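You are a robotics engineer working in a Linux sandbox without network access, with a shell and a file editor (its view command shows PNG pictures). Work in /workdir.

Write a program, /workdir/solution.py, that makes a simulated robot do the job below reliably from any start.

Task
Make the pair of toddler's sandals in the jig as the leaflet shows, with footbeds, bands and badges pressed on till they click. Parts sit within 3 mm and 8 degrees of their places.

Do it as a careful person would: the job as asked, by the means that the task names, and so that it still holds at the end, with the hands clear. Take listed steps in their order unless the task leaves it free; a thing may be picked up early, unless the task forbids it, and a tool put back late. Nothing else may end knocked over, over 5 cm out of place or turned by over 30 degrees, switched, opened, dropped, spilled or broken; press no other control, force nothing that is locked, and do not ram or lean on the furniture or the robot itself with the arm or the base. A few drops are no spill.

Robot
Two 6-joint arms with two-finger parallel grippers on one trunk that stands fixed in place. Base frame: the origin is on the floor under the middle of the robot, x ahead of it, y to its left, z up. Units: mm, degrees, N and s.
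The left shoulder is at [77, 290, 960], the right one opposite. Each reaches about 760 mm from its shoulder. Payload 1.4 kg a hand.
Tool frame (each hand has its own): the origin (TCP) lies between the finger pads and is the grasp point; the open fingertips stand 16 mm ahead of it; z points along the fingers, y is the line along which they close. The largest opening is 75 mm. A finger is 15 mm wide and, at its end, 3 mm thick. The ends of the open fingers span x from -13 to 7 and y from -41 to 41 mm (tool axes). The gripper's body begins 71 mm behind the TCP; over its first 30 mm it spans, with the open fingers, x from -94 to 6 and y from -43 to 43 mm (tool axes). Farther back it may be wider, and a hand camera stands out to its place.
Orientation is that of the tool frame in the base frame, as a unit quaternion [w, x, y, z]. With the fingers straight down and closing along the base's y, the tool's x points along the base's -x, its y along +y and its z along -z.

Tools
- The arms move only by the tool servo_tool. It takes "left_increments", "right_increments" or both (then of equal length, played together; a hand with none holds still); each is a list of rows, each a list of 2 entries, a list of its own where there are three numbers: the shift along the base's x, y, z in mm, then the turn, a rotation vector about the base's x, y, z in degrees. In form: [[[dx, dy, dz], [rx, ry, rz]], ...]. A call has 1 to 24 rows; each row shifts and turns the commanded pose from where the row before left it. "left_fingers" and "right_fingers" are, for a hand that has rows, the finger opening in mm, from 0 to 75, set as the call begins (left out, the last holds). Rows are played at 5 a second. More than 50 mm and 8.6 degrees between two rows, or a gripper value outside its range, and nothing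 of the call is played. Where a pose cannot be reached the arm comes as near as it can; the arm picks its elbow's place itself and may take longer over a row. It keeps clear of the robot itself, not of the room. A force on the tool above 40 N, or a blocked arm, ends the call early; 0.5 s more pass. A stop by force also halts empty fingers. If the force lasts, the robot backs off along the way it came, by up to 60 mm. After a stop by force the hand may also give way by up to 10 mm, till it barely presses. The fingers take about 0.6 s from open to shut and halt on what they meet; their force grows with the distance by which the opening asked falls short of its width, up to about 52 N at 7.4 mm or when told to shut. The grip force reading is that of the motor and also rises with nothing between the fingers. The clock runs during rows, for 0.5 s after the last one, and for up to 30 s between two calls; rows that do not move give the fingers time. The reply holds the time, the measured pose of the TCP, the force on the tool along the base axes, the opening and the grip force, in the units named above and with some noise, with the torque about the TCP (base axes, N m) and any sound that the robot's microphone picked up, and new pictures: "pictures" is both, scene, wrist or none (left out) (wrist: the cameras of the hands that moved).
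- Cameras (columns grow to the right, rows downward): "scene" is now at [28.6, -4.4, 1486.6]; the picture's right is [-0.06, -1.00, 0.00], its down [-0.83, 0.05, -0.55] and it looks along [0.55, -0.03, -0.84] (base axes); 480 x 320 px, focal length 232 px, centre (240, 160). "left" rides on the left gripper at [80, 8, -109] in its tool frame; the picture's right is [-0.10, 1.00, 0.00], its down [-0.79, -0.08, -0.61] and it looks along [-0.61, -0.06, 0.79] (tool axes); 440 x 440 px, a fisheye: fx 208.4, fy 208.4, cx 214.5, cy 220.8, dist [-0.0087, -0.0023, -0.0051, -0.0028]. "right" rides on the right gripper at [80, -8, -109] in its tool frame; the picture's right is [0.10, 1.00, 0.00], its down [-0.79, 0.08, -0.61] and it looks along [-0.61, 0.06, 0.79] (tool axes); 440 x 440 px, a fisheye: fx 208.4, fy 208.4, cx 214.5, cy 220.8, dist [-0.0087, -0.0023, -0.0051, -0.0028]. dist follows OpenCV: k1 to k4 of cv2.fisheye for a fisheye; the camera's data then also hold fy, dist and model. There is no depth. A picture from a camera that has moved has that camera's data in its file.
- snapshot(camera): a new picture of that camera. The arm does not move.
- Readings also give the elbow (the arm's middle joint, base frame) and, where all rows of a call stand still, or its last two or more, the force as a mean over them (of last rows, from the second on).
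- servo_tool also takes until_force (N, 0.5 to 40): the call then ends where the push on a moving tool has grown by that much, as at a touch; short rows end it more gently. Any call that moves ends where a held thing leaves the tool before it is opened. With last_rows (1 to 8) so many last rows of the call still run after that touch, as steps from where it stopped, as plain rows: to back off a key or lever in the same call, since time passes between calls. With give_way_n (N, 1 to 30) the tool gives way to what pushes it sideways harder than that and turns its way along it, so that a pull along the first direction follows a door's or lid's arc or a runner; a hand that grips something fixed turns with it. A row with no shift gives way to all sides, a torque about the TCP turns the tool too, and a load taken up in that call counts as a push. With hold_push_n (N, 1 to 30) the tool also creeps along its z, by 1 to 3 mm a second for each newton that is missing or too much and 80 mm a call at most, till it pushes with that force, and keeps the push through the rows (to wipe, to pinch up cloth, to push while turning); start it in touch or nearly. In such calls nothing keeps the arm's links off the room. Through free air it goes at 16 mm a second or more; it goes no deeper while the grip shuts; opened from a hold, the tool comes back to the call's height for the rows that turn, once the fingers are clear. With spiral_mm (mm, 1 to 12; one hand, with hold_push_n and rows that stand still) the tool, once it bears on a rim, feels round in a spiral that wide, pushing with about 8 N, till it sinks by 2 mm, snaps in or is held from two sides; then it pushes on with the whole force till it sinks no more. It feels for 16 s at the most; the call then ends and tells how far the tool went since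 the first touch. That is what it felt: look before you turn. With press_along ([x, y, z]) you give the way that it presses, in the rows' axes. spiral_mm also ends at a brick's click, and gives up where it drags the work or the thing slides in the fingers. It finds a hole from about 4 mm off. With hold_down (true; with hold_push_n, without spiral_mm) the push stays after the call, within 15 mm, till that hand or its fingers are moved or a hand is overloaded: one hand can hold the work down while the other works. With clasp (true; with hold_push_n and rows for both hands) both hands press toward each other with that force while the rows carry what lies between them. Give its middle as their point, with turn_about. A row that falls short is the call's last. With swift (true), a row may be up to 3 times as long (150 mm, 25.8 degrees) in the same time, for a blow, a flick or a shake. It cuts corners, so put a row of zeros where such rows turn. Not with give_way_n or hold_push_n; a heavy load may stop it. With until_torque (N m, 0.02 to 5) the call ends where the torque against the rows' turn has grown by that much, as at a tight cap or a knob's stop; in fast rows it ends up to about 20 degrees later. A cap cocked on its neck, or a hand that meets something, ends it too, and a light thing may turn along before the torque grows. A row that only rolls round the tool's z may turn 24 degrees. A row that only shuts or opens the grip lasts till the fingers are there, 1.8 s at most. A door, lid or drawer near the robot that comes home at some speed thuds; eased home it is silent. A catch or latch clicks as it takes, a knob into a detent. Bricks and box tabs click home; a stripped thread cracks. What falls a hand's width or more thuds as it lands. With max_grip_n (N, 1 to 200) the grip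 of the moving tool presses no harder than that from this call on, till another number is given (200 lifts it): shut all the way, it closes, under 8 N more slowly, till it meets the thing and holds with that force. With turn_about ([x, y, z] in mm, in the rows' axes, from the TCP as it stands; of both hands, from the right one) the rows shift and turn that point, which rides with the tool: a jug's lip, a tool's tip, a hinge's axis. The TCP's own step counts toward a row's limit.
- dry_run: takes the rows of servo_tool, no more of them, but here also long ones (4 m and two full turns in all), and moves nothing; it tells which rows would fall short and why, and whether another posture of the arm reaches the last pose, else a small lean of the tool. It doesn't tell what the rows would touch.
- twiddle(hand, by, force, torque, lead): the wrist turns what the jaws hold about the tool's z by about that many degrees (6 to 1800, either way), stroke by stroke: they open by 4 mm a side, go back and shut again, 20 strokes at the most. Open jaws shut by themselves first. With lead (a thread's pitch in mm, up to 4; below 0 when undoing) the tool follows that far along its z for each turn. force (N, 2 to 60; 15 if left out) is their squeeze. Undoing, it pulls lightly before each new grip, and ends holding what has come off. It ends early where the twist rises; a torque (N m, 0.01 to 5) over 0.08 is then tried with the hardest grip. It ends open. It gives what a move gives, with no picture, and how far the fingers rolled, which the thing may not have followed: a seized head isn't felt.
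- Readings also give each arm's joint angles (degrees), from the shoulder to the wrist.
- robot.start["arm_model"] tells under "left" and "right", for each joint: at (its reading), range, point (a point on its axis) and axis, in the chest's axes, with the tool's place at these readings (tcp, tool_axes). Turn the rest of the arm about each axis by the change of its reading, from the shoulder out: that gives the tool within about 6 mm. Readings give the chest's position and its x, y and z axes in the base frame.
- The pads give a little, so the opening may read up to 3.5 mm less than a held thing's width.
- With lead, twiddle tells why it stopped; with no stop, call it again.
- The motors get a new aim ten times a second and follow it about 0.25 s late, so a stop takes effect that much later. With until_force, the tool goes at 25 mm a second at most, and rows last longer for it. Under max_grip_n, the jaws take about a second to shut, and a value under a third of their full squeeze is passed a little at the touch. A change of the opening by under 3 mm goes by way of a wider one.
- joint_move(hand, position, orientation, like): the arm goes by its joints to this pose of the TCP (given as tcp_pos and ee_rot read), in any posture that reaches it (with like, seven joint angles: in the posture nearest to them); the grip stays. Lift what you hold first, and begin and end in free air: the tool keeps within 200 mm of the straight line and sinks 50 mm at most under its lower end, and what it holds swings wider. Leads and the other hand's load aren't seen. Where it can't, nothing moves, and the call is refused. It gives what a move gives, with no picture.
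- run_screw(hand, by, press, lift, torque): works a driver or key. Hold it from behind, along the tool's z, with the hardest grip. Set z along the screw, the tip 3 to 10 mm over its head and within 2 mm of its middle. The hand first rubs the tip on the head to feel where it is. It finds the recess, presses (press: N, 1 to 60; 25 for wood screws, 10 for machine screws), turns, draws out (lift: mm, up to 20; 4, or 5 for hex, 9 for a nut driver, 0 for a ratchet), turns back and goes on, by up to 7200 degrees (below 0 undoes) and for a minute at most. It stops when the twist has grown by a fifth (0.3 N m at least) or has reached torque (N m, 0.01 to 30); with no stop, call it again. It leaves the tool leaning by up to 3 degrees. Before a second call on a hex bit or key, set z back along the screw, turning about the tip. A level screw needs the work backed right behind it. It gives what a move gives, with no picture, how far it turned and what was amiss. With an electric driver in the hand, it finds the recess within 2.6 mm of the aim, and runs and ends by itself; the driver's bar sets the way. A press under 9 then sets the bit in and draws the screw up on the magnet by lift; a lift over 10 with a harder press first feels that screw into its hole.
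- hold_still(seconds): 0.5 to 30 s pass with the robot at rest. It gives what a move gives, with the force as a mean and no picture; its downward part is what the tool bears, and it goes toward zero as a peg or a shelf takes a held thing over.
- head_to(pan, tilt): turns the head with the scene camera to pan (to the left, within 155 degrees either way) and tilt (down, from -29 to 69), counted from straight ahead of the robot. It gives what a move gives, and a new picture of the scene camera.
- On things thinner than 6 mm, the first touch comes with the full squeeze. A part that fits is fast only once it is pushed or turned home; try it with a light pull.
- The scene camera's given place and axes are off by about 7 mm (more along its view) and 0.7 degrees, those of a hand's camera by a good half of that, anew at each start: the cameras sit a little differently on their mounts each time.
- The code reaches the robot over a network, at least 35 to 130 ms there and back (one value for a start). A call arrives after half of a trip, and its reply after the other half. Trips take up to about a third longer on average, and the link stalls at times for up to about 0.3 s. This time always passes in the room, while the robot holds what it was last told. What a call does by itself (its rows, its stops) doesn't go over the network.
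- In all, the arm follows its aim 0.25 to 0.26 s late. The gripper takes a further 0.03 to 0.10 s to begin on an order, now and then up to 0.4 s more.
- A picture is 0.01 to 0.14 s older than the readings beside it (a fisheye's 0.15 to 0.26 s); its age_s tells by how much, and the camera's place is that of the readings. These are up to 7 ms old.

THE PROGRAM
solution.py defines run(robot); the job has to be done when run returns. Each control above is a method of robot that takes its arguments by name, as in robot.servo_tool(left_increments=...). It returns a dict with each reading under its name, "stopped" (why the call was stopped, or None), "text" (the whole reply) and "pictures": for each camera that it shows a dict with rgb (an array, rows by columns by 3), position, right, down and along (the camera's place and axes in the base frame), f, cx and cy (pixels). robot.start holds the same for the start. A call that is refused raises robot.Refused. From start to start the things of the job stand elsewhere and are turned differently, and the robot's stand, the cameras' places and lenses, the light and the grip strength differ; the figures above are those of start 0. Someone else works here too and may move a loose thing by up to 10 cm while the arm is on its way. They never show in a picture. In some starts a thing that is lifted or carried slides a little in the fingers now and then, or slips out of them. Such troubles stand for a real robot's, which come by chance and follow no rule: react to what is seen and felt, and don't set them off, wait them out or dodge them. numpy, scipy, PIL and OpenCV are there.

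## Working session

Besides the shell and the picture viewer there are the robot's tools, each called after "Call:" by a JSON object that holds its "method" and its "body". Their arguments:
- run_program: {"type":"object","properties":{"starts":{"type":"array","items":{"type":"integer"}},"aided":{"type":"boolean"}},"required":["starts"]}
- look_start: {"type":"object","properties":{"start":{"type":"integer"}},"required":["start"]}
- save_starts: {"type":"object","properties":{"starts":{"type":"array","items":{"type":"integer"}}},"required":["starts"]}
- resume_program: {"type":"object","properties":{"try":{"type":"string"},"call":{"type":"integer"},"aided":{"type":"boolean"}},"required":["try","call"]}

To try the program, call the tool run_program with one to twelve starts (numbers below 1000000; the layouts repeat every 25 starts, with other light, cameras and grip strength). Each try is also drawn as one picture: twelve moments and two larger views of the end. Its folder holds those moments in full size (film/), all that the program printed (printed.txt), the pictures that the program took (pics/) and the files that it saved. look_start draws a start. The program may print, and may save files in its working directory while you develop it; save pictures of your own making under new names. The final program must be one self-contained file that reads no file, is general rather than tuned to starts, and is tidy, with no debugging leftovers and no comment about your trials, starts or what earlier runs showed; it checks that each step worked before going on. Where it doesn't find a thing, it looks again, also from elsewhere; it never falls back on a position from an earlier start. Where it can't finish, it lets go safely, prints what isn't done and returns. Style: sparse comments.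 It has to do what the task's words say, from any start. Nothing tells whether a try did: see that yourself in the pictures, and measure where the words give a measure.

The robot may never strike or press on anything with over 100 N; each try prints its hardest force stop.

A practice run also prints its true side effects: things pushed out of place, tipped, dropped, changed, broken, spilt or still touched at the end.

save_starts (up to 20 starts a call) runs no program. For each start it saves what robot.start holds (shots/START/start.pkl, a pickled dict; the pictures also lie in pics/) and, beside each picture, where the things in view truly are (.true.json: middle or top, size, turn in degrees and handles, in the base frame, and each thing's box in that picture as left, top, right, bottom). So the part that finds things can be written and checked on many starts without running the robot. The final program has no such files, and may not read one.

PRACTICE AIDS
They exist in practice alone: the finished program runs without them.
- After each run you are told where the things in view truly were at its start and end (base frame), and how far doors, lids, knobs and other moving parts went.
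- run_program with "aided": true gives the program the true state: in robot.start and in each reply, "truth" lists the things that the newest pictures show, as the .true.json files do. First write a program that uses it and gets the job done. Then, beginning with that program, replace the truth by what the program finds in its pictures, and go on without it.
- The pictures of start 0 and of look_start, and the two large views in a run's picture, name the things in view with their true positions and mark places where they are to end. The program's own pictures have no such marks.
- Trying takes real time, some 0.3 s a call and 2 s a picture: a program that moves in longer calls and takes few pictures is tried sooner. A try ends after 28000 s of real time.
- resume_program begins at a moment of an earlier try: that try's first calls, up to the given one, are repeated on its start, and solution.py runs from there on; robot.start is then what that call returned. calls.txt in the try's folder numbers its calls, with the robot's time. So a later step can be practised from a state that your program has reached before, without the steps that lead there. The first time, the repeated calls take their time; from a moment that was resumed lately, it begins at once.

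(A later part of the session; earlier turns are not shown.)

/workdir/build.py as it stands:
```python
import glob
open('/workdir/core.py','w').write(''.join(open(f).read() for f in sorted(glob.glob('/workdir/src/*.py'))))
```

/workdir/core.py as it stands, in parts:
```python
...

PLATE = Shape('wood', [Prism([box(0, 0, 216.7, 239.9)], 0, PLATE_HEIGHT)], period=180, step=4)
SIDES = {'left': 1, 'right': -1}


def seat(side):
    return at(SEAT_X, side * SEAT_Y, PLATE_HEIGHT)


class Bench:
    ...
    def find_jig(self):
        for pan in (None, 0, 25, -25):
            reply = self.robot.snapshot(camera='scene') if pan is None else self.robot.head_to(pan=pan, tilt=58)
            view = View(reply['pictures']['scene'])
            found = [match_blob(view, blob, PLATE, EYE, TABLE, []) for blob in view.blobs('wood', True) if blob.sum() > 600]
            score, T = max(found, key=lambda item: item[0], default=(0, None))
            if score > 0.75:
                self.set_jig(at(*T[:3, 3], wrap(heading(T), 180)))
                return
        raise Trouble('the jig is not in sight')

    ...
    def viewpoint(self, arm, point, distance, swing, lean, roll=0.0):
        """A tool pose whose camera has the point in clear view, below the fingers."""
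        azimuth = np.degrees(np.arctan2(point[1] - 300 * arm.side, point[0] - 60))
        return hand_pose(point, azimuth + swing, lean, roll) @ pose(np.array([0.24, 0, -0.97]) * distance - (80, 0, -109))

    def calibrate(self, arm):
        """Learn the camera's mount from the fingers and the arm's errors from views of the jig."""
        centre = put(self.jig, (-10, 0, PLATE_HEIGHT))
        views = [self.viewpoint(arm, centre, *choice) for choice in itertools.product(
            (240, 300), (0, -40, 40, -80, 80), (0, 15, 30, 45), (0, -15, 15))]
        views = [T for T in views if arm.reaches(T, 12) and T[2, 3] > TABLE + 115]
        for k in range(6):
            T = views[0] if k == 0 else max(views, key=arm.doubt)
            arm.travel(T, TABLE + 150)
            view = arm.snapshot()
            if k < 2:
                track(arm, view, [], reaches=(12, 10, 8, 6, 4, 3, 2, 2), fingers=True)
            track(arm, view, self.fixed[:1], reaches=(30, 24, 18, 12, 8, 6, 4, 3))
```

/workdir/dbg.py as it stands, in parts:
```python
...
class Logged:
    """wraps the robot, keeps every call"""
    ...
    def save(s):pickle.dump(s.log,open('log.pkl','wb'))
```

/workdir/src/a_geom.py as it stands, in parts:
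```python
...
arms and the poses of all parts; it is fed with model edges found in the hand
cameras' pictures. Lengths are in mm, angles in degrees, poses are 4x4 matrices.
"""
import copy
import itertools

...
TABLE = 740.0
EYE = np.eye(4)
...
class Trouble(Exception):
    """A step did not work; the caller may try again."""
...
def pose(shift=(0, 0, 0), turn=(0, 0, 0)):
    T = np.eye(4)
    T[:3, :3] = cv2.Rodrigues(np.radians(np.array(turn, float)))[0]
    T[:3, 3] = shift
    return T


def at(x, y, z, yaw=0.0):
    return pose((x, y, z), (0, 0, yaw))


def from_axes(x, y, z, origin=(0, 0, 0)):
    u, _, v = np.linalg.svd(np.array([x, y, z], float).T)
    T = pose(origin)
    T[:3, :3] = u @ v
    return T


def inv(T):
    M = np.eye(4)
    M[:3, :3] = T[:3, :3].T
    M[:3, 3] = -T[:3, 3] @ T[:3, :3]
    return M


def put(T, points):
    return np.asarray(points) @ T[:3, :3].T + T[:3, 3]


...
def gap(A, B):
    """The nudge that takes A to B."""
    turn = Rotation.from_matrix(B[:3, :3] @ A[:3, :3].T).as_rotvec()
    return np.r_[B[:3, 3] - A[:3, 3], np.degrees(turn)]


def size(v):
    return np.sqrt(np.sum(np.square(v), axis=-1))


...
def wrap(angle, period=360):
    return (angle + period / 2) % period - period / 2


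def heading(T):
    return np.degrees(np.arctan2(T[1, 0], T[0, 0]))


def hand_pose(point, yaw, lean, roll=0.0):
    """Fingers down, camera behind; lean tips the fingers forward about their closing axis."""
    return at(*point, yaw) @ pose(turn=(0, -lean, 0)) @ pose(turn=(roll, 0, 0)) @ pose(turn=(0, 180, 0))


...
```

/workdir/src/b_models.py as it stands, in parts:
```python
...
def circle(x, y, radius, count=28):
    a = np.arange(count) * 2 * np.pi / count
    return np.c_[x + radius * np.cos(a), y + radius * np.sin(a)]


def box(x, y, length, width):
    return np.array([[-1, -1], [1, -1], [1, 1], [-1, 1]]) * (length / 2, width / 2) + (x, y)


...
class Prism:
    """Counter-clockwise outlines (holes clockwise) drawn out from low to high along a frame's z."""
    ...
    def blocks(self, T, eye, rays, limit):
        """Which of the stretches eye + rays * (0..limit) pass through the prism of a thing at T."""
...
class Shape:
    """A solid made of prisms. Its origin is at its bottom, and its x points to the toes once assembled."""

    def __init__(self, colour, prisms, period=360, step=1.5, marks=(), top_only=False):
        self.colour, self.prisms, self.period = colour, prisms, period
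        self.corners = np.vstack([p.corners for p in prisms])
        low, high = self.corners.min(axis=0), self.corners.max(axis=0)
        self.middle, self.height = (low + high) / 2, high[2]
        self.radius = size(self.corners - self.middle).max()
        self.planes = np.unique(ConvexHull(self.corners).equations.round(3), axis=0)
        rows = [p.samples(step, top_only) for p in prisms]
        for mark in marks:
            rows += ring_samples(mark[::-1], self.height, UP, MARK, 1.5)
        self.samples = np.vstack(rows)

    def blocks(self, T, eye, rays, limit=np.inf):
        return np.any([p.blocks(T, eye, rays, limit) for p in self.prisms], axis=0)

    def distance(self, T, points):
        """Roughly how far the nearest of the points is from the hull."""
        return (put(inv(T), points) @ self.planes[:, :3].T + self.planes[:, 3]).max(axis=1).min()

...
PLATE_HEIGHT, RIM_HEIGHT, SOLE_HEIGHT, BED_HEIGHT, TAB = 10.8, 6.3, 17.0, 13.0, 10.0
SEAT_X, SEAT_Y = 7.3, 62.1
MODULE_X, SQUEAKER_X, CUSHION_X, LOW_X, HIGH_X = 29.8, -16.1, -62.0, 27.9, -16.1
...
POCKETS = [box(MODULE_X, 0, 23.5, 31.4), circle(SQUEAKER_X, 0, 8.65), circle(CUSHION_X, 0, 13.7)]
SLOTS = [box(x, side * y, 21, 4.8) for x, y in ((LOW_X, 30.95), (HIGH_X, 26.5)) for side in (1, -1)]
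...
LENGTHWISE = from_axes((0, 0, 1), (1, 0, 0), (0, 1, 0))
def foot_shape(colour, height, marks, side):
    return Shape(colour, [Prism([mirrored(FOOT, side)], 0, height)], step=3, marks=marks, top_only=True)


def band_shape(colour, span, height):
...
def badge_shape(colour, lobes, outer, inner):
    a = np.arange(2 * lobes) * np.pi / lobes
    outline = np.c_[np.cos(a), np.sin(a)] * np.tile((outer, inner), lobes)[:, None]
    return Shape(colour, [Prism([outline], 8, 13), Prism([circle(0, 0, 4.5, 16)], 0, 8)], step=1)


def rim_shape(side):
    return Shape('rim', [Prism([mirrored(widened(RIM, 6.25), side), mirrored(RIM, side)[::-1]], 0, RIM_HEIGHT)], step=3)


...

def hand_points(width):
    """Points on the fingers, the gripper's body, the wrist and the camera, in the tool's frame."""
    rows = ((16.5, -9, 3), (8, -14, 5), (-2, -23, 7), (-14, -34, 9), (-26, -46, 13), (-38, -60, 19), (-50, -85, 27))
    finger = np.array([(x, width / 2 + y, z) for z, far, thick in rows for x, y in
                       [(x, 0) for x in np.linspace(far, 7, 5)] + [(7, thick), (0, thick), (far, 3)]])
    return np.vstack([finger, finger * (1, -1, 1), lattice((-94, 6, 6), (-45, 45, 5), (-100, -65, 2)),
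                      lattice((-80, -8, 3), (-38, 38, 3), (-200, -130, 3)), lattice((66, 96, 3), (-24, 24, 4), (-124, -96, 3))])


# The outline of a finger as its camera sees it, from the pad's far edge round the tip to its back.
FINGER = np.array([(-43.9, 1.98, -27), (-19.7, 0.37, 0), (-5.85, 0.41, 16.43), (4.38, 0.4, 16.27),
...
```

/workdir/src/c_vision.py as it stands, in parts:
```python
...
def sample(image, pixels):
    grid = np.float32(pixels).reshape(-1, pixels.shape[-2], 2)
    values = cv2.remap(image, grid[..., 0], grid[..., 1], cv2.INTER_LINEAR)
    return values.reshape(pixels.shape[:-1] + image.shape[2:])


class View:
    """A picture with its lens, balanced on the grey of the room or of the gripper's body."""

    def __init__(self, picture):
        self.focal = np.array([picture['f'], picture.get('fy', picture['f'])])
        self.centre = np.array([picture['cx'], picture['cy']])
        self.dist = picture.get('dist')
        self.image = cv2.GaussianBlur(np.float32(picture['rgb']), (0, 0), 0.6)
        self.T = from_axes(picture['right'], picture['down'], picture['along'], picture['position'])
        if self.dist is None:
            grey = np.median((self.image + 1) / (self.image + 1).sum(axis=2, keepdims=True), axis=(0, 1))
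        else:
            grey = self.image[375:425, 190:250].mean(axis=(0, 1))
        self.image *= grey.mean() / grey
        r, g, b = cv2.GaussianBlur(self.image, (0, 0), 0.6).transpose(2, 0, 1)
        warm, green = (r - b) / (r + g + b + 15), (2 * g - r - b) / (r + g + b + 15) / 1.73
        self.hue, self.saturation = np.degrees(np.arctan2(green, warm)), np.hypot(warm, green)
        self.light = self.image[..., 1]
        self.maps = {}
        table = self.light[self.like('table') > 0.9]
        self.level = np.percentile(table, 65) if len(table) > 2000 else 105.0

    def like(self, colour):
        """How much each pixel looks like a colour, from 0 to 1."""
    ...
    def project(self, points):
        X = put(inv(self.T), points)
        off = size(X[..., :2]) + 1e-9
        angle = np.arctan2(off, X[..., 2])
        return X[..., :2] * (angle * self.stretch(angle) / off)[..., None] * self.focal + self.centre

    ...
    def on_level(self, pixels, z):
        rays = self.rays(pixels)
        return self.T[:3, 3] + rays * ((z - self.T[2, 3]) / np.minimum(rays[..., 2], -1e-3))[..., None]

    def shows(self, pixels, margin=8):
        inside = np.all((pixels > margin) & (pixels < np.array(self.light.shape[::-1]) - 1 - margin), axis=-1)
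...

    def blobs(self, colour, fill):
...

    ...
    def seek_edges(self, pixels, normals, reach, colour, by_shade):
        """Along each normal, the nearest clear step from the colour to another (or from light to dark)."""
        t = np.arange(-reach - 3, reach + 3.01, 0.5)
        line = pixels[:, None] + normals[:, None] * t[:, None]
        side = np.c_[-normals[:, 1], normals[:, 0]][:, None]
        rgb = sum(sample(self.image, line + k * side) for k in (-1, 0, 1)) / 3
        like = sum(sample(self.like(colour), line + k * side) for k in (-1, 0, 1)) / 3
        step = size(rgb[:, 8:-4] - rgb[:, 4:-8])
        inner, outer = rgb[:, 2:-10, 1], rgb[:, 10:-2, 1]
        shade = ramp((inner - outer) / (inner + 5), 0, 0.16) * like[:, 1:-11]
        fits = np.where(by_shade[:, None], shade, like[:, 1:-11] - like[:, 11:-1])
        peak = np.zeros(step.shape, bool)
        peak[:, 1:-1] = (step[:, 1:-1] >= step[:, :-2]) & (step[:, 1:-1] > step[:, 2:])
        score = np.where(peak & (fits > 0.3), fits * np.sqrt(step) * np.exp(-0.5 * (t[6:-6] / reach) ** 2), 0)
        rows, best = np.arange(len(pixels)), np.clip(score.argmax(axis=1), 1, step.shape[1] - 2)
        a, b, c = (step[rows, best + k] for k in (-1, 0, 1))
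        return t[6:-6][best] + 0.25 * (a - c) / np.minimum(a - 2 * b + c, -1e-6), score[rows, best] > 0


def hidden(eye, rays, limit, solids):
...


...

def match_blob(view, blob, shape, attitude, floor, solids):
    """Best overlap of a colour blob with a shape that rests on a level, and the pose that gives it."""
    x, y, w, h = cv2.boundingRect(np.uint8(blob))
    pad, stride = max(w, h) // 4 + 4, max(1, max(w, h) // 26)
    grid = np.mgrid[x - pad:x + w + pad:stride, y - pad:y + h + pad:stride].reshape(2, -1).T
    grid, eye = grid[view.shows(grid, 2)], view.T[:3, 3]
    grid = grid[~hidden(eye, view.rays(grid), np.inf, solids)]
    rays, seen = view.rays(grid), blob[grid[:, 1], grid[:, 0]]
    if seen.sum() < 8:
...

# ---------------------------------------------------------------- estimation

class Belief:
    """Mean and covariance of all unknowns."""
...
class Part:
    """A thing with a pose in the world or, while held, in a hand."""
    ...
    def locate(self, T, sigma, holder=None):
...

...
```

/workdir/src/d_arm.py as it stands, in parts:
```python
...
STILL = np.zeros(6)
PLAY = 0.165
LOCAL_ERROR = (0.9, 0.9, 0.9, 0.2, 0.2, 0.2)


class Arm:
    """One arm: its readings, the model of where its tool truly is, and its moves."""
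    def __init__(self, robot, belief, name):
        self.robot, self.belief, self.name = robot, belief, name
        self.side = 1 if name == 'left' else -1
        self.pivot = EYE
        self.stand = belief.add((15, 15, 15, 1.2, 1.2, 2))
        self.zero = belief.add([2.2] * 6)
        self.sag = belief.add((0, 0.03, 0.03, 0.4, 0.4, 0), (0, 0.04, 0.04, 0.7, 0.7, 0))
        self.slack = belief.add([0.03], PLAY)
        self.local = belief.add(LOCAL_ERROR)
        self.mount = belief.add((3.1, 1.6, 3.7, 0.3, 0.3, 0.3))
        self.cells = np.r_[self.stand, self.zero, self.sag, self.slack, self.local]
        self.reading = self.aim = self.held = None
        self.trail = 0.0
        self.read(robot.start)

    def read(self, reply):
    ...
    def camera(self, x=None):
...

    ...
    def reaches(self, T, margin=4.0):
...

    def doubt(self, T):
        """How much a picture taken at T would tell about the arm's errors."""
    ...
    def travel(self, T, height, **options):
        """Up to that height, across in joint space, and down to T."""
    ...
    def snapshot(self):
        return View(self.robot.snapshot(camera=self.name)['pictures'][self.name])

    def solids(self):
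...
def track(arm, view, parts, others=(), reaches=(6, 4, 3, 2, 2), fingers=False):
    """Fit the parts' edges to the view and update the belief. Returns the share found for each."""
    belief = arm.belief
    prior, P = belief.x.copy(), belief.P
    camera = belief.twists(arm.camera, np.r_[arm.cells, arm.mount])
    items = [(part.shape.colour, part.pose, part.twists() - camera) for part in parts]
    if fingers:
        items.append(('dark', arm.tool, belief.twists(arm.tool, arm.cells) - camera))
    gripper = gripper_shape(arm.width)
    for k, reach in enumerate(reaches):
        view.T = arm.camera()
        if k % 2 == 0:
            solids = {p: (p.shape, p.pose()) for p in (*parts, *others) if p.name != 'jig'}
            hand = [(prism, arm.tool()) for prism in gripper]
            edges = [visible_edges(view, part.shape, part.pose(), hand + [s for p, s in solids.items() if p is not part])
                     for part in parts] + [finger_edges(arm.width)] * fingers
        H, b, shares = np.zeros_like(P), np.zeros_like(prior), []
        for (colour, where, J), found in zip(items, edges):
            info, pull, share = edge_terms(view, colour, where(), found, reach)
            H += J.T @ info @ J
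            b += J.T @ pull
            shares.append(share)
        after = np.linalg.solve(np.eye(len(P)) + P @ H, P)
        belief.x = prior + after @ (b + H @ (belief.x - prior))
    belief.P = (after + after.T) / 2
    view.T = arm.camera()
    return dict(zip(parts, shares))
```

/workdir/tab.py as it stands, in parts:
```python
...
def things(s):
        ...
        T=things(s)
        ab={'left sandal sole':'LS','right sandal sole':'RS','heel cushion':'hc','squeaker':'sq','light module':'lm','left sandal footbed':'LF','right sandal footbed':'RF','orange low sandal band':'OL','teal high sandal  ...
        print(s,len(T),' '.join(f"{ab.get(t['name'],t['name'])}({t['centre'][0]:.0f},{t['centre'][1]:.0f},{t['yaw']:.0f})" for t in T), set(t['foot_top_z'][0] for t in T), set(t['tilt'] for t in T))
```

View /workdir/v/a.png

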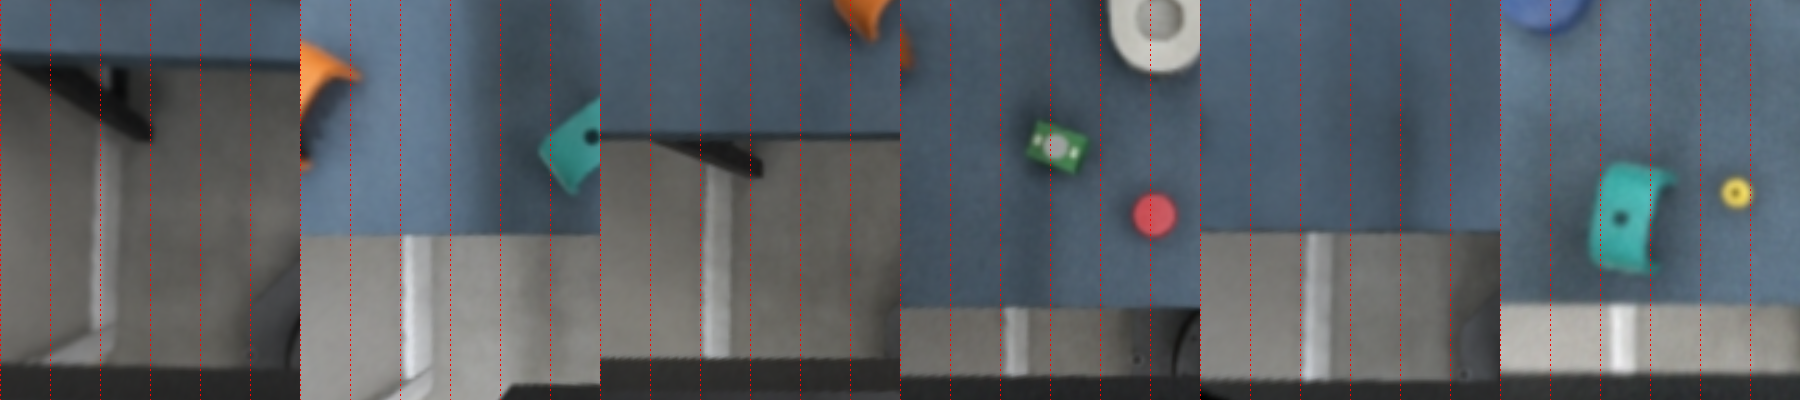

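```bash
cd /workdir
python3 - <<'E'
s=open('src/c_vision.py').read()
a=s.index("class View:");b=s.index("        r, g, b = cv2.Gauss")
s=s[:a]+'''class View:
    """A picture with its lens, its colours balanced on a known grey."""

    def __init__(self, picture, grey):
        self.focal = np.array([picture['f'], picture.get('fy', picture['f'])])
        self.centre = np.array([picture['cx'], picture['cy']])
        self.dist = picture.get('dist')
        self.T = from_axes(picture['right'], picture['down'], picture['along'], picture['position'])
        self.image = cv2.GaussianBlur(np.float32(picture['rgb'] * grey.mean() / grey), (0, 0), 0.6)
'''+s[b:]
s=s.replace("""        peak = np.zeros(step.shape, bool)
""","""        if colour == 'wood':
            fits *= sample(self.like('table'), line)[:, 12:]
        peak = np.zeros(step.shape, bool)
""")
a=s.index("def match_blob");b=s.index("# ---------------------------------------------------------------- estimation")
s=s[:a]+'''def climb(score, start, moves, steps):
    """Pattern search for the highest score."""
    best, p = score(start), start
    for step in steps:
        for move in np.vstack([np.diag(moves), -np.diag(moves)]) * step:
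            trial = score(p + move)
            if trial > best:
                best, p = trial, p + move
    return best, p


def overlap(a, b):
    return (a & b).sum() / max((a | b).sum(), 1)


def match_blob(view, blob, shape, attitude, floor, solids):
    """Best overlap of a colour blob with a shape that rests on a level, and the pose that gives it."""
    x, y, w, h = cv2.boundingRect(np.uint8(blob))
    pad, stride = max(w, h) // 2 + 4, max(1, max(w, h) // 26)
    grid = np.mgrid[x - pad:x + w + pad:stride, y - pad:y + h + pad:stride].reshape(2, -1).T
    grid, eye = grid[view.shows(grid, 2)], view.T[:3, 3]
    grid = grid[~hidden(eye, view.rays(grid), np.inf, solids)]
    rays, seen = view.rays(grid), blob[grid[:, 1], grid[:, 0]]
    if seen.sum() < 8:
        return 0.0, EYE
    base = pose(-put(attitude, shape.middle)) @ attitude
    level = floor - put(base, shape.corners)[:, 2].min()
    period = shape.period if attitude is EYE else 360

    def placed(p):
        return at(p[0], p[1], level, p[2]) @ base

    def centre(mask):
        return view.on_level(grid[mask].mean(axis=0), level)[:2]

    def score(p):
        return overlap(shape.blocks(placed(p), eye, rays), seen)

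    guesses = [np.r_[centre(seen), yaw] for yaw in range(0, max(period, 1), 15)]
    for p in guesses * 2:
        mask = shape.blocks(placed(p), eye, rays)
        if mask.any():
            p[:2] += centre(seen) - centre(mask)
    moves = (shape.radius / 80 + 0.2, shape.radius / 80 + 0.2, bool(period))
    best, p = max((climb(score, p, moves, (4, 4, 4, 2, 2, 1, 1)) for p in sorted(guesses, key=score)[-2:]),
                  key=lambda item: item[0])
    return best, placed(p)


'''+s[b:]
open('src/c_vision.py','w').write(s)

s=open('src/d_arm.py').read()
s=s.replace("""        return View(self.robot.snapshot(camera=self.name)['pictures'][self.name])
""","""        picture = self.robot.snapshot(camera=self.name)['pictures'][self.name]
        self.grey += picture['rgb'][BODY_PATCH].mean(axis=(0, 1))
        view = View(picture, self.grey)
        view.T = self.camera()
        return view
""").replace("        self.trail = 0.0\n","        self.trail = 0.0\n        self.grey = 3 * robot.start['pictures'][name]['rgb'][BODY_PATCH].mean(axis=(0, 1))\n")
s=s.replace("PLAY = 0.165\n","PLAY = 0.165\nBODY_PATCH = np.s_[375:425, 190:250]\n")
s=s.replace("for p in (*parts, *others) if p.name != 'jig'}","for p in (*parts, *others) if p.shape is not PLATE}")
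open('src/d_arm.py','w').write(s)

s=open('src/b_models.py').read()
s=s.replace("# The outline of a finger","""PLATE = Shape('wood', [Prism([box(0, 0, 216.7, 239.9)], 0, PLATE_HEIGHT)], period=180, step=4)
HOLDER = Shape('grey', [Prism([box(0, 0, 34, 110)], 0, 19)])
LEAFLET = Shape('white', [Prism([[(0, -97), (265, 38), (265, 45), (0, 97)]], -210, 210, LENGTHWISE)], step=50)
MODULE = Shape('green', [Prism([box(0, 0, 22, 30)], 0, 16)], period=180, step=1)
SQUEAKER = Shape('yellow', [Prism([circle(0, 0, 8)], 0, 16)], period=0, step=1)
CUSHION = Shape('red', [Prism([circle(0, 0, 13, 36)], 0, 16)], period=0, step=1)

# The outline of a finger""")
open('src/b_models.py','w').write(s)
E
cat > src/e_job.py <<'E'
# ---------------------------------------------------------------- the parts list

PINCH = np.array([-2.5, 0, 11.5])
TIP = 16.5
LEANS = (12, 20, 4, 28, 34, 40, 45)
HOVER = 25.0


class Piece(Part):
    """A part of the sandals: where it belongs on its support, and how it is held.

    entry is how far above its seat it first meets the support. grips holds, for each way to take
    it, the place along x, the turn of the hand and the width; tips is the height of the fingertips.
    """

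    def __init__(self, belief, name, shape, support, seat, entry, grips, tips, clicks=False):
        super().__init__(belief, name, shape)
        self.support, self.seat, self.entry = support, seat, entry
        self.grips, self.tips, self.clicks = grips, tips, clicks
        self.score = 0.0

    def goal(self):
        return self.support.pose() @ self.seat

    def grasps(self):
        """Poses of the tool in the piece's frame, each with the width and the lean."""
        for lean, (x, yaw, width) in itertools.product(LEANS, self.grips):
            G = hand_pose((x, 0, 0), yaw, lean) @ pose(-PINCH)
            G[2, 3] = self.tips + TIP
            yield G, width, lean


def parts_list(belief, jig):
    """The pieces in the leaflet's order."""
    steps = [[] for _ in range(6)]
    for side, word, low, high, badge in ((1, 'left', 'orange', 'teal', ('star', 'yellow', 5, 11, 5.5)),
                                         (-1, 'right', 'teal', 'orange', ('flower', 'purple', 6, 11, 8.5))):
        def add(step, name, *details, **options):
            steps[step].append(Piece(belief, f'{word} {name}', *details, **options))
            steps[step][-1].side = side
            return steps[step][-1]

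        waist = [(-30, 0, 64.5), (-30, 180, 64.5)]
        sole = add(0, 'sole', foot_shape('white', SOLE_HEIGHT, POCKETS, side), jig,
                   at(SEAT_X, side * SEAT_Y, PLATE_HEIGHT), RIM_HEIGHT, waist, 8.0)
        add(1, 'light module', MODULE, sole, at(MODULE_X, 0, 3), 14, [(0, 0, 30), (0, 90, 22)], 7.0)
        add(1, 'squeaker', SQUEAKER, sole, at(SQUEAKER_X, 0, 3), 14, [(0, 0, 16)], 7.0)
        add(1, 'heel cushion', CUSHION, sole, at(CUSHION_X, 0, 3), 14, [(0, 0, 26)], 7.0)
        bed = add(2, 'footbed', foot_shape('blue', BED_HEIGHT, SLOTS, side), sole, at(0, 0, SOLE_HEIGHT), 8,
                  waist, 3.0, clicks=True)
        add(3, 'low band', band_shape(low, 69, 45), bed, at(LOW_X, 0, BED_HEIGHT - TAB), TAB,
            [(0, 0, 69)], TAB + 5, clicks=True)
        band = add(4, 'high band', band_shape(high, 60, 57), bed, at(HIGH_X, 0, BED_HEIGHT - TAB), TAB,
                   [(0, 0, 60)], TAB + 12, clicks=True)
        add(5, f'{badge[0]} badge', badge_shape(*badge[1:]), band, at(0, 0, 57 - 8), 8,
            [(0, 0, 20), (0, 180, 20)], 9.0, clicks=True)
    return [piece for step in steps for piece in step]


# ---------------------------------------------------------------- the bench

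WALL = 540.0
SAFE = TABLE + 150


class Bench:
    """What is known about the jig and the things around it, and the looking that tells it."""

    def __init__(self, robot):
        self.robot, self.belief = robot, Belief()
        self.arms = [Arm(robot, self.belief, name) for name in ('left', 'right')]
        self.pieces, self.fixed, self.obstacles = [], [], []
        self.busy = None

    def park(self, arm):
        arm.travel(hand_pose((250, arm.side * 300, 1020), 0, 5), 950, width=75)

    def use(self, arm):
        """Get the other arm out of the way."""
        if self.busy not in (None, arm):
            self.park(self.busy)
        self.busy = arm

    def find_jig(self):
        for pan in (None, 0, 25, -25):
            reply = self.robot.snapshot(camera='scene') if pan is None else self.robot.head_to(pan=pan, tilt=58)
            rgb = reply['pictures']['scene']['rgb'] + 1.0
            view = View(reply['pictures']['scene'], np.median(rgb / rgb.sum(axis=2, keepdims=True), axis=(0, 1)))
            score, T = self.match_plate(view, [])
            if score > 0.7:
                return self.set_jig(T, view)
        raise Trouble('the jig is not in sight')

    def match_plate(self, view, solids):
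        found = [match_blob(view, blob, PLATE, EYE, TABLE, solids) for blob in view.blobs('wood', True) if blob.sum() > 600]
        score, T = max(found, key=lambda item: item[0], default=(0, EYE))
        return score, at(*T[:3, 3], wrap(heading(T), 180))

    def set_jig(self, T, view):
        self.jig = T
        self.fixed = [Part(self.belief, 'jig', PLATE, T)]
        self.fixed += [Part(self.belief, 'rim', rim_shape(side), T @ at(SEAT_X, side * SEAT_Y, PLATE_HEIGHT))
                       for side in (1, -1)]
        self.pieces = parts_list(self.belief, self.fixed[0])
        for arm in self.arms:
            arm.pivot = T
        # The leaflet's stand is what hides the bench behind the jig.
        grid = np.mgrid[0:view.light.shape[1]:2, 0:view.light.shape[0]:2].reshape(2, -1).T
        x, y = put(inv(T), view.on_level(grid, TABLE))[:, :2].T
        grid = grid[(x > 120) & (x < 340) & (np.abs(y) < 330)]
        rays, seen = view.rays(grid), view.like('table')[grid[:, 1], grid[:, 0]] < 0.5
        p = climb(lambda p: overlap(LEAFLET.blocks(T @ at(p[0], p[1], 0, p[2]), view.T[:3, 3], rays), seen),
                  np.array([255.0, 0, 0]), (2, 3, 0.6), (4,) * 7 + (2, 2, 2, 1, 1, 1))[1]
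        self.leaflet = T @ at(p[0], p[1], 0, p[2])

    def viewpoint(self, arm, point, distance, swing, lean, roll=0.0):
        """A tool pose whose camera has the point in clear view, below the fingers."""
        azimuth = np.degrees(np.arctan2(point[1] - 300 * arm.side, point[0] - 60))
        return hand_pose(point, azimuth + swing, lean, roll) @ pose(np.array([0.24, 0, -0.97]) * distance - (80, 0, -109))

    def calibrate(self, arm):
        """Learn the camera's mount from the fingers and the arm's errors from views of the jig."""
        self.use(arm)
        centre = put(self.jig, (-10, 0, PLATE_HEIGHT))
        views = [self.viewpoint(arm, centre, *choice) for choice in itertools.product(
            (280, 240), (0, -35, 35, -70, 70), (5, 15, 25, 35, 45), (0, -12, 12))]
        views = [T for T in views if arm.reaches(T, 10) and T[2, 3] > TABLE + 115 and self.room(T, 75) > 40]
        for k in range(6):
            T = views[0] if k == 0 else max(views, key=lambda T: arm.doubt(T) + 8 * T[2, 2] ** 2 * -np.sign(T[2, 2]))
            arm.travel(T, SAFE)
            view = arm.snapshot()
            if k < 2:
                track(arm, view, [], reaches=(12, 10, 8, 6, 4, 3, 2, 2), fingers=True)
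            if k == 0:
                score, T = self.match_plate(view, arm.solids())
                if score > 0.6:
                    self.belief.x[arm.stand] += gap(T, self.jig)
            track(arm, view, self.fixed[:1], self.fixed, reaches=(24, 18, 12, 8, 6, 4, 3, 2))
            track(arm, view, self.fixed[1:], fingers=k > 1)

    def known(self):
        return [piece for piece in self.pieces if piece.base is not None]

    def room(self, T, width, ignore=()):
        """How far a hand at T keeps from the wall, the leaflet, the bench and the things on it."""
        points = put(T, hand_points(round(width)))
        gaps = [WALL - put(inv(self.jig), points)[:, 1].max(), LEAFLET.distance(self.leaflet, points) - 6,
                points[hand_points(round(width))[:, 2] < -30, 2].min() - TABLE]
        for shape, where in [(p.shape, p.pose()) for p in self.known() + self.fixed[:1] if p not in ignore] + self.obstacles:
            if size(where[:2, 3] - T[:2, 3]) < 260:
                gaps.append(shape.distance(where, points))
        return min(gaps)

    def look_at(self, point, distance, arm=None):
        """Bring a camera to where it sees the point well; returns that arm and the view."""
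        near = sorted(self.arms, key=lambda a: abs(point[1] - 300 * a.side) - 150 * (a is self.busy))
        for arm in [arm] if arm else near:
            for farther, lean, swing in itertools.product((0, 50, 110), (8, 16, 24, 32, 40, 48), (0, -25, 25, -50, 50)):
                T = self.viewpoint(arm, point, distance + farther, swing, lean)
                if arm.reaches(T, 8) and T[2, 3] > TABLE + 75 and self.room(T, 75) > 20:
                    self.use(arm)
                    arm.travel(T, SAFE, width=75)
                    return arm, arm.snapshot()
        raise Trouble('no camera gets a view of that place')

    def on_bench(self, point):
        x, y, _ = put(inv(self.jig), point)
        return -260 < x < 300 and -535 < y < 530 and LEAFLET.distance(self.leaflet, [point]) > -5

    def sightings(self, arm, view, shapes, near=None, within=np.inf):
        """Score, shape and pose for each blob in the view that may be one of the shapes."""
        found, solids = [], arm.solids()
        for colour in {shape.colour for shape in shapes}:
            for blob in view.blobs(colour, colour not in ('teal', 'orange')):
                pixel = np.argwhere(blob).mean(axis=0)[::-1]
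                point = view.on_level(pixel, TABLE + 15)
                area = blob.sum() * (size(point - view.T[:3, 3]) / view.focal[0]) ** 2
                if not self.on_bench(point) or (near is not None and size(point[:2] - near[:2]) > within):
                    continue
                for shape in shapes:
                    if shape.colour == colour and 0.2 < area / shape.radius ** 2 < 5:
                        score, T = match_blob(view, blob, shape, EYE, TABLE + shape.floor, solids)
                        if score > 0.5:
                            found.append((score, shape, T))
        return found

    def survey(self, wanted):
        """Look over the whole bench and give each wanted piece the blob that fits it best."""
        found = []
        for y, x in ((380, -130), (380, 110), (170, 110), (130, -130), (-130, -130), (-170, 110), (-390, 110), (-390, -130)):
            arm, view = self.look_at(put(self.jig, (x, y, 0)), 300)
            for score, shape, T in self.sightings(arm, view, {piece.shape for piece in wanted}):
                pixels = view.project(put(T, shape.corners))
                shown = np.mean(view.shows(pixels) & ~hidden(view.T[:3, 3], view.rays(pixels), np.inf, arm.solids()))
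                found.append((score, shape, T, shown ** 3 / size(T[:3, 3] - view.T[:3, 3]) ** 2))
        places = []
        for item in sorted(found, key=lambda item: -item[3] * item[0] ** 6):
            same = [p for p in places if p[0][1].colour == item[1].colour
                    and size(put(p[0][2], p[0][1].middle) - put(item[2], item[1].middle)) < 12 + 0.4 * item[1].radius]
            same[0].append(item) if same else places.append([item])
        offers = []
        for k, place in enumerate(places):
            for piece in wanted:
                items = [item for item in place if item[1] is piece.shape]
                if items:
                    score = np.average([item[0] for item in items], weights=[item[3] + 1e-12 for item in items])
                    T = items[0][2]
                    offers.append((score + 2e-5 * piece.side * put(inv(self.jig), T[:3, 3])[1], k, piece, T))
        taken = set()
        for score, k, piece, T in sorted(offers, key=lambda offer: -offer[0]):
            if not {k, piece} & taken:
                taken |= {k, piece}
                self.sight(piece, T, score)

    def sight(self, piece, T, score):
        piece.locate(T, (6, 6, 0.2, 0.1, 0.1, 8 * bool(piece.shape.period)))
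        piece.score = score
E
python3 - <<'E'
s=open('/workdir/src/b_models.py').read()
s=s.replace("marks=(), top_only=False):\n        self.colour, self.prisms, self.period = colour, prisms, period","marks=(), top_only=False, floor=0.0):\n        self.colour, self.prisms, self.period, self.floor = colour, prisms, period, floor")
s=s.replace("0, 8)], step=1)","0, 8)], step=1, floor=11)").replace("def hand_points","@functools.cache\ndef hand_points")
open('/workdir/src/b_models.py','w').write(s)
s=open('/workdir/src/a_geom.py').read()
s=s.replace("import itertools","import functools\nimport itertools")
open('/workdir/src/a_geom.py','w').write(s)
s=open('/workdir/src/e_job.py').read()
s=s.replace("arm.doubt(T) + 8 * T[2, 2] ** 2 * -np.sign(T[2, 2])","arm.doubt(T) - 8 * T[2, 2]")
open('/workdir/src/e_job.py','w').write(s)
E
python3 build.py && cat >> dbg.py <<'E'
def truth_of(o):
    return {(t['name'],tuple(t['centre'])):t for t in o.get('truth',[])}
def report(B,start):
    sys.path.insert(0,'/workdir');from tab import things
    T=things(start%25);b=[t['centre'] for t in T if 'star' in t['name']][0];J=at(b[0]+176,b[1]+30.6,740)
    for p in B.pieces:
        if p.base is None:print(p.name,'NOT FOUND');continue
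        M=J@inv(B.jig)@p.pose();c=put(M,p.shape.middle);key=p.name.split()[-1]
        C=[t for t in T if key in t['name'] and (key!='band' or p.shape.colour in t['name'] and p.name.split()[1] in t['name']) and (key not in('sole','footbed') or p.name.split()[0] in t['name']) and (key!='badge' or p.name.split()[1] in t['name'])]
        if not C:print(p.name,c,'no truth');continue
        t=min(C,key=lambda t:size(c-t['centre']));print(f'{p.name:20s} {p.score:.2f}',c-t['centre'],round(wrap(heading(M)-t['yaw']-90,p.shape.period or 1),1))
class Replay:
    def __init__(s,L):s.L=L;s.start=L[0][2];s.i=0;s.Refused=RuntimeError
    def __getattr__(s,n):
        def f(**k):
            s.i+=1
            if s.i>=len(s.L):raise EOFError
            assert s.L[s.i][0]==n,(s.i,n,s.L[s.i][0]);return s.L[s.i][2]
        return f
E
cat > solution.py <<'E'
import sys; sys.path.insert(0,'/workdir')
from dbg import *
def run(robot):
    r=Logged(robot)
    try:
        B=Bench(r)
        for a in B.arms:B.park(a)
        B.find_jig();print(B.jig[:3,3],heading(B.jig),(inv(B.jig)@B.leaflet)[:3,3],heading(B.leaflet))
        for a in B.arms[::-1]:
            B.calibrate(a)
            x=B.belief.x;print(a.name,x[a.stand],x[a.zero],x[a.sag],x[a.mount])
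        t=time.time();B.survey(B.pieces);print('survey',time.time()-t)
        for p in B.pieces:print(p.name,p.score,None if p.base is None else p.centre())
        # close views of bands and badges
        for p in B.pieces:
            if p.base is not None and ('band' in p.name and p.side>0 or 'badge' in p.name):
                c=p.centre();a=B.arms[0]
                V=[B.viewpoint(a,c,d,s,l) for d,l in ((165,5),(170,40)) for s in (-80,-40,0,40,80)]
                for T in V:
                    if a.reaches(T,6) and B.room(T,75)>12:
                        B.use(a);a.travel(T,TABLE+110);a.snapshot();r.log[-1][2]['tag']=p.name
        B.park(B.busy)
    finally:r.save()
E
```

```text
(no output)
```

Call:
{"method": "run_program", "body": {"starts": [4]}}

```text
start 4: the program ran to its end; ended at 285 s after 129 calls; force stops 0; side effects: none; picture: runs/009_start4/film.png
truly, at the start (base frame, mm): left sandal sole middle [496.0, 248.0, 752.0], turned -89.0 degrees; heel cushion middle [488.0, 502.0, 748.0], turned 16.0 degrees; squeaker middle [438.0, 518.0, 748.0], turned -66.0 degrees; light module middle [604.0, 354.0, 748.0], turned 117.0 degrees; right sandal sole middle [421.0, -128.0, 752.0], turned -95.0 degrees; heel cushion middle [585.0, -405.0, 748.0], turned -98.0 degrees; squeaker middle [624.0, -341.0, 748.0], turned -93.0 degrees; light module middle [339.0, -208.0, 748.0], turned 179.0 degrees; left sandal footbed middle [484.0, 373.0, 747.0], turned -92.0 degrees; orange low sandal band middle [338.0, 287.0, 763.0], turned 158.0 degrees; teal high sandal band middle [305.0, 419.0, 769.0], turned -136.0 degrees; yellow star badge middle [315.0, 19.0, 759.0], turned -90.0 degrees; right sandal footbed middle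 [508.0, -241.0, 747.0], turned -93.0 degrees; teal low sandal band middle [329.0, -349.0, 763.0], turned 6.0 degrees; orange high sandal band middle [509.0, -409.0, 769.0], turned -47.0 degrees; purple flower badge middle [315.0, 80.0, 759.0], turned -90.0 degrees
truly, at the end (base frame, mm): left sandal sole middle [496.0, 248.0, 752.0], turned -89.0 degrees; heel cushion middle [488.0, 502.0, 748.0], turned 16.0 degrees; squeaker middle [438.0, 518.0, 748.0], turned -66.0 degrees; light module middle [604.0, 354.0, 748.0], turned 117.0 degrees; right sandal sole middle [421.0, -128.0, 752.0], turned -95.0 degrees; heel cushion middle [585.0, -405.0, 748.0], turned -98.0 degrees; light module middle [339.0, -208.0, 748.0], turned 179.0 degrees; left sandal footbed middle [484.0, 373.0, 747.0], turned -92.0 degrees; orange low sandal band middle [338.0, 287.0, 763.0], turned 158.0 degrees; teal high sandal band middle [305.0, 419.0, 769.0], turned -136.0 degrees; yellow star badge middle [315.0, 19.0, 759.0], turned -90.0 degrees; right sandal footbed middle [508.0, -241.0, 747.0], turned -93.0 degrees; teal low sandal band middle [329.0, -349.0, 763.0], turned 6.0 degrees; orange high sandal band middle [509.0, -409.0, 769.0], turned -47.0 degrees; purple flower badge middle [315.0, 80.0, 759.0], turned -90.0 degrees; sealer handle middle [330.0, -500.0, 751.0], turned -90.0 degrees
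[499.55  52.39 740.  ] 0.0 [267. -18.   0.] 4.8
right [ 6.24  6.67  2.15 -0.39 -0.38  1.  ] [-0.64 -0.2   0.08 -0.2   0.01 -1.41] [0.   0.04 0.04 0.46 0.71 0.  ] [-3.56  1.55  5.42  0.08 -0.16 -0.03]
   # 18 right hand out of reach, approached as far as the arm can: row 2 (row 2: joint 4 at its end (1 is at the shoulder); short by 6.0 mm and 0.0 degrees)
   # 20 left hand out of reach, approached as far as the arm can: row 13 (row 13: the arm would meet the other arm; short by 13.0 mm and 1.0 degrees)
   # 22 left hand out of reach, approached as far as the arm can: row 3 (row 3: the arm would meet the other arm; short by 8.0 mm and 3.0 degrees)
   # 26 left hand out of reach, approached as far as the arm can: row 7 (row 7: the arm would meet the other arm; short by 5.0 mm and 1.0 degrees)
   # 28 left hand out of reach, approached as far as the arm can: row 3 (row 3: the arm would meet the other arm; short by 6.0 mm and 5.0 degrees)
   # 30 left hand out of reach, approached as far as the arm can: row 3 (row 3: the arm would meet the other arm; short by 7.0 mm and 5.0 degrees)
left [15.53 12.48 -8.68  0.22  0.54  1.38] [ 0.33 -0.36 -1.01  2.35 -0.08  1.66] [0.   0.02 0.04 0.85 0.71 0.  ] [ 0.38 -0.1  -1.93  0.33 -0.11 -0.27]
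survey 40.30890226364136
left sole 0.9163615364088524 [502.36 257.94 748.5 ]
right sole 0.9456188623852344 [ 433.18 -125.9   748.5 ]
left light module 0.8684073107745947 [609.43 364.64 748.  ]
left squeaker 0.828806537721799 [440.03 532.58 748.  ]
left heel cushion 0.9276296148669689 [489.14 516.08 748.  ]
right light module 0.6440536073537689 [ 350.99 -207.28  748.  ]
right squeaker 0.7391637951619142 [ 634.91 -338.62  748.  ]
right heel cushion 0.8771759038680077 [ 597.36 -403.11  748.  ]
left footbed 0.9673591162276064 [493.44 376.44 746.5 ]
right footbed 0.9594492697142294 [ 519.81 -240.01  746.5 ]
left low band 0.8722493938083401 [344.46 288.8  762.5 ]
right low band 0.8844282022273953 [ 341.68 -350.28  762.5 ]
left high band 0.9188358637965414 [308.4  429.15 768.5 ]
right high band 0.8646215244508366 [ 481.62 -395.18  768.5 ]
left star badge 0.8186242823648636 [438.97 507.98 757.5 ]
right flower badge 0.8683154356810234 [324.6   83.18 757.5 ]
   # 124 left hand out of reach, approached as far as the arm can: row 13 (row 13: the arm would meet the robot's body; short by 8.0 mm and 0.0 degrees)
```

```bash
cd /workdir && ls -la && wc -l src/*.py
```

```text
total 9336
drwxr-xr-x  9 agent agent    4096 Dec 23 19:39 .
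drwxr-xr-x 22 root  root     4096 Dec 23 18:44 ..
drwxr-xr-x  2 agent agent    4096 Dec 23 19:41 __pycache__
-rw-r--r--  1 agent agent   52592 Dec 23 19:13 ba.pkl
-rw-r--r--  1 agent agent    7021 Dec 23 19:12 ba.py
-rw-r--r--  1 agent agent     120 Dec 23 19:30 build.py
-rw-r--r--  1 agent agent    1289 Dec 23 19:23 col.py
-rw-r--r--  1 agent agent   48006 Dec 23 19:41 core.py
-rw-r--r--  1 agent agent    3258 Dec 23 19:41 dbg.py
-rw-r--r--  1 agent agent    2583 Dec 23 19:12 dev.py
-rw-r--r--  1 agent agent    3043 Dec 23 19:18 fing.py
-rw-r--r--  1 agent agent   16796 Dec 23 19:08 jig1.pkl
-rw-r--r--  1 agent agent    1700 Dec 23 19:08 jig1.py
-rw-r--r--  1 agent agent    2121 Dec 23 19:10 kin.py
-rw-r--r--  1 agent agent 4646528 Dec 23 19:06 med_left.npy
-rw-r--r--  1 agent agent 4646528 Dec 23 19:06 med_right.npy
-rw-r--r--  1 agent agent     670 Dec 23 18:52 mont.py
drwxr-xr-x  2 agent agent    4096 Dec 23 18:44 pics
-rw-r--r--  1 agent agent    2342 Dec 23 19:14 rob.py
drwxr-xr-x  9 agent agent    4096 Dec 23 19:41 runs
drwxr-xr-x 30 agent agent    4096 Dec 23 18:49 shots
-rw-r--r--  1 agent agent    1085 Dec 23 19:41 solution.py
drwxr-xr-x  2 agent agent    4096 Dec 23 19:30 src
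drwxr-xr-x  3 agent agent    4096 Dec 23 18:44 start0
-rw-r--r--  1 agent agent     377 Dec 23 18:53 t1.py
-rw-r--r--  1 agent agent     684 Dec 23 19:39 t10.py
-rw-r--r--  1 agent agent     553 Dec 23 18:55 t2.py
-rw-r--r--  1 agent agent     576 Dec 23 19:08 t3.py
-rw-r--r--  1 agent agent    1889 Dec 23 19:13 t4.py
-rw-r--r--  1 agent agent     516 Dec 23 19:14 t5.py
-rw-r--r--  1 agent agent    1106 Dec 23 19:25 t6.py
-rw-r--r--  1 agent agent     674 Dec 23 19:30 t7.py
-rw-r--r--  1 agent agent    1490 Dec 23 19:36 t8.py
-rw-r--r--  1 agent agent    1052 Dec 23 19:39 t9.py
-rw-r--r--  1 agent agent     895 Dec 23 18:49 tab.py
drwxr-xr-x  2 agent agent    4096 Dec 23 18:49 v
-rw-r--r--  1 agent agent    1960 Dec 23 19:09 vis.py
  146 src/a_geom.py
  194 src/b_models.py
  284 src/c_vision.py
  183 src/d_arm.py
  217 src/e_job.py
 1024 total
```

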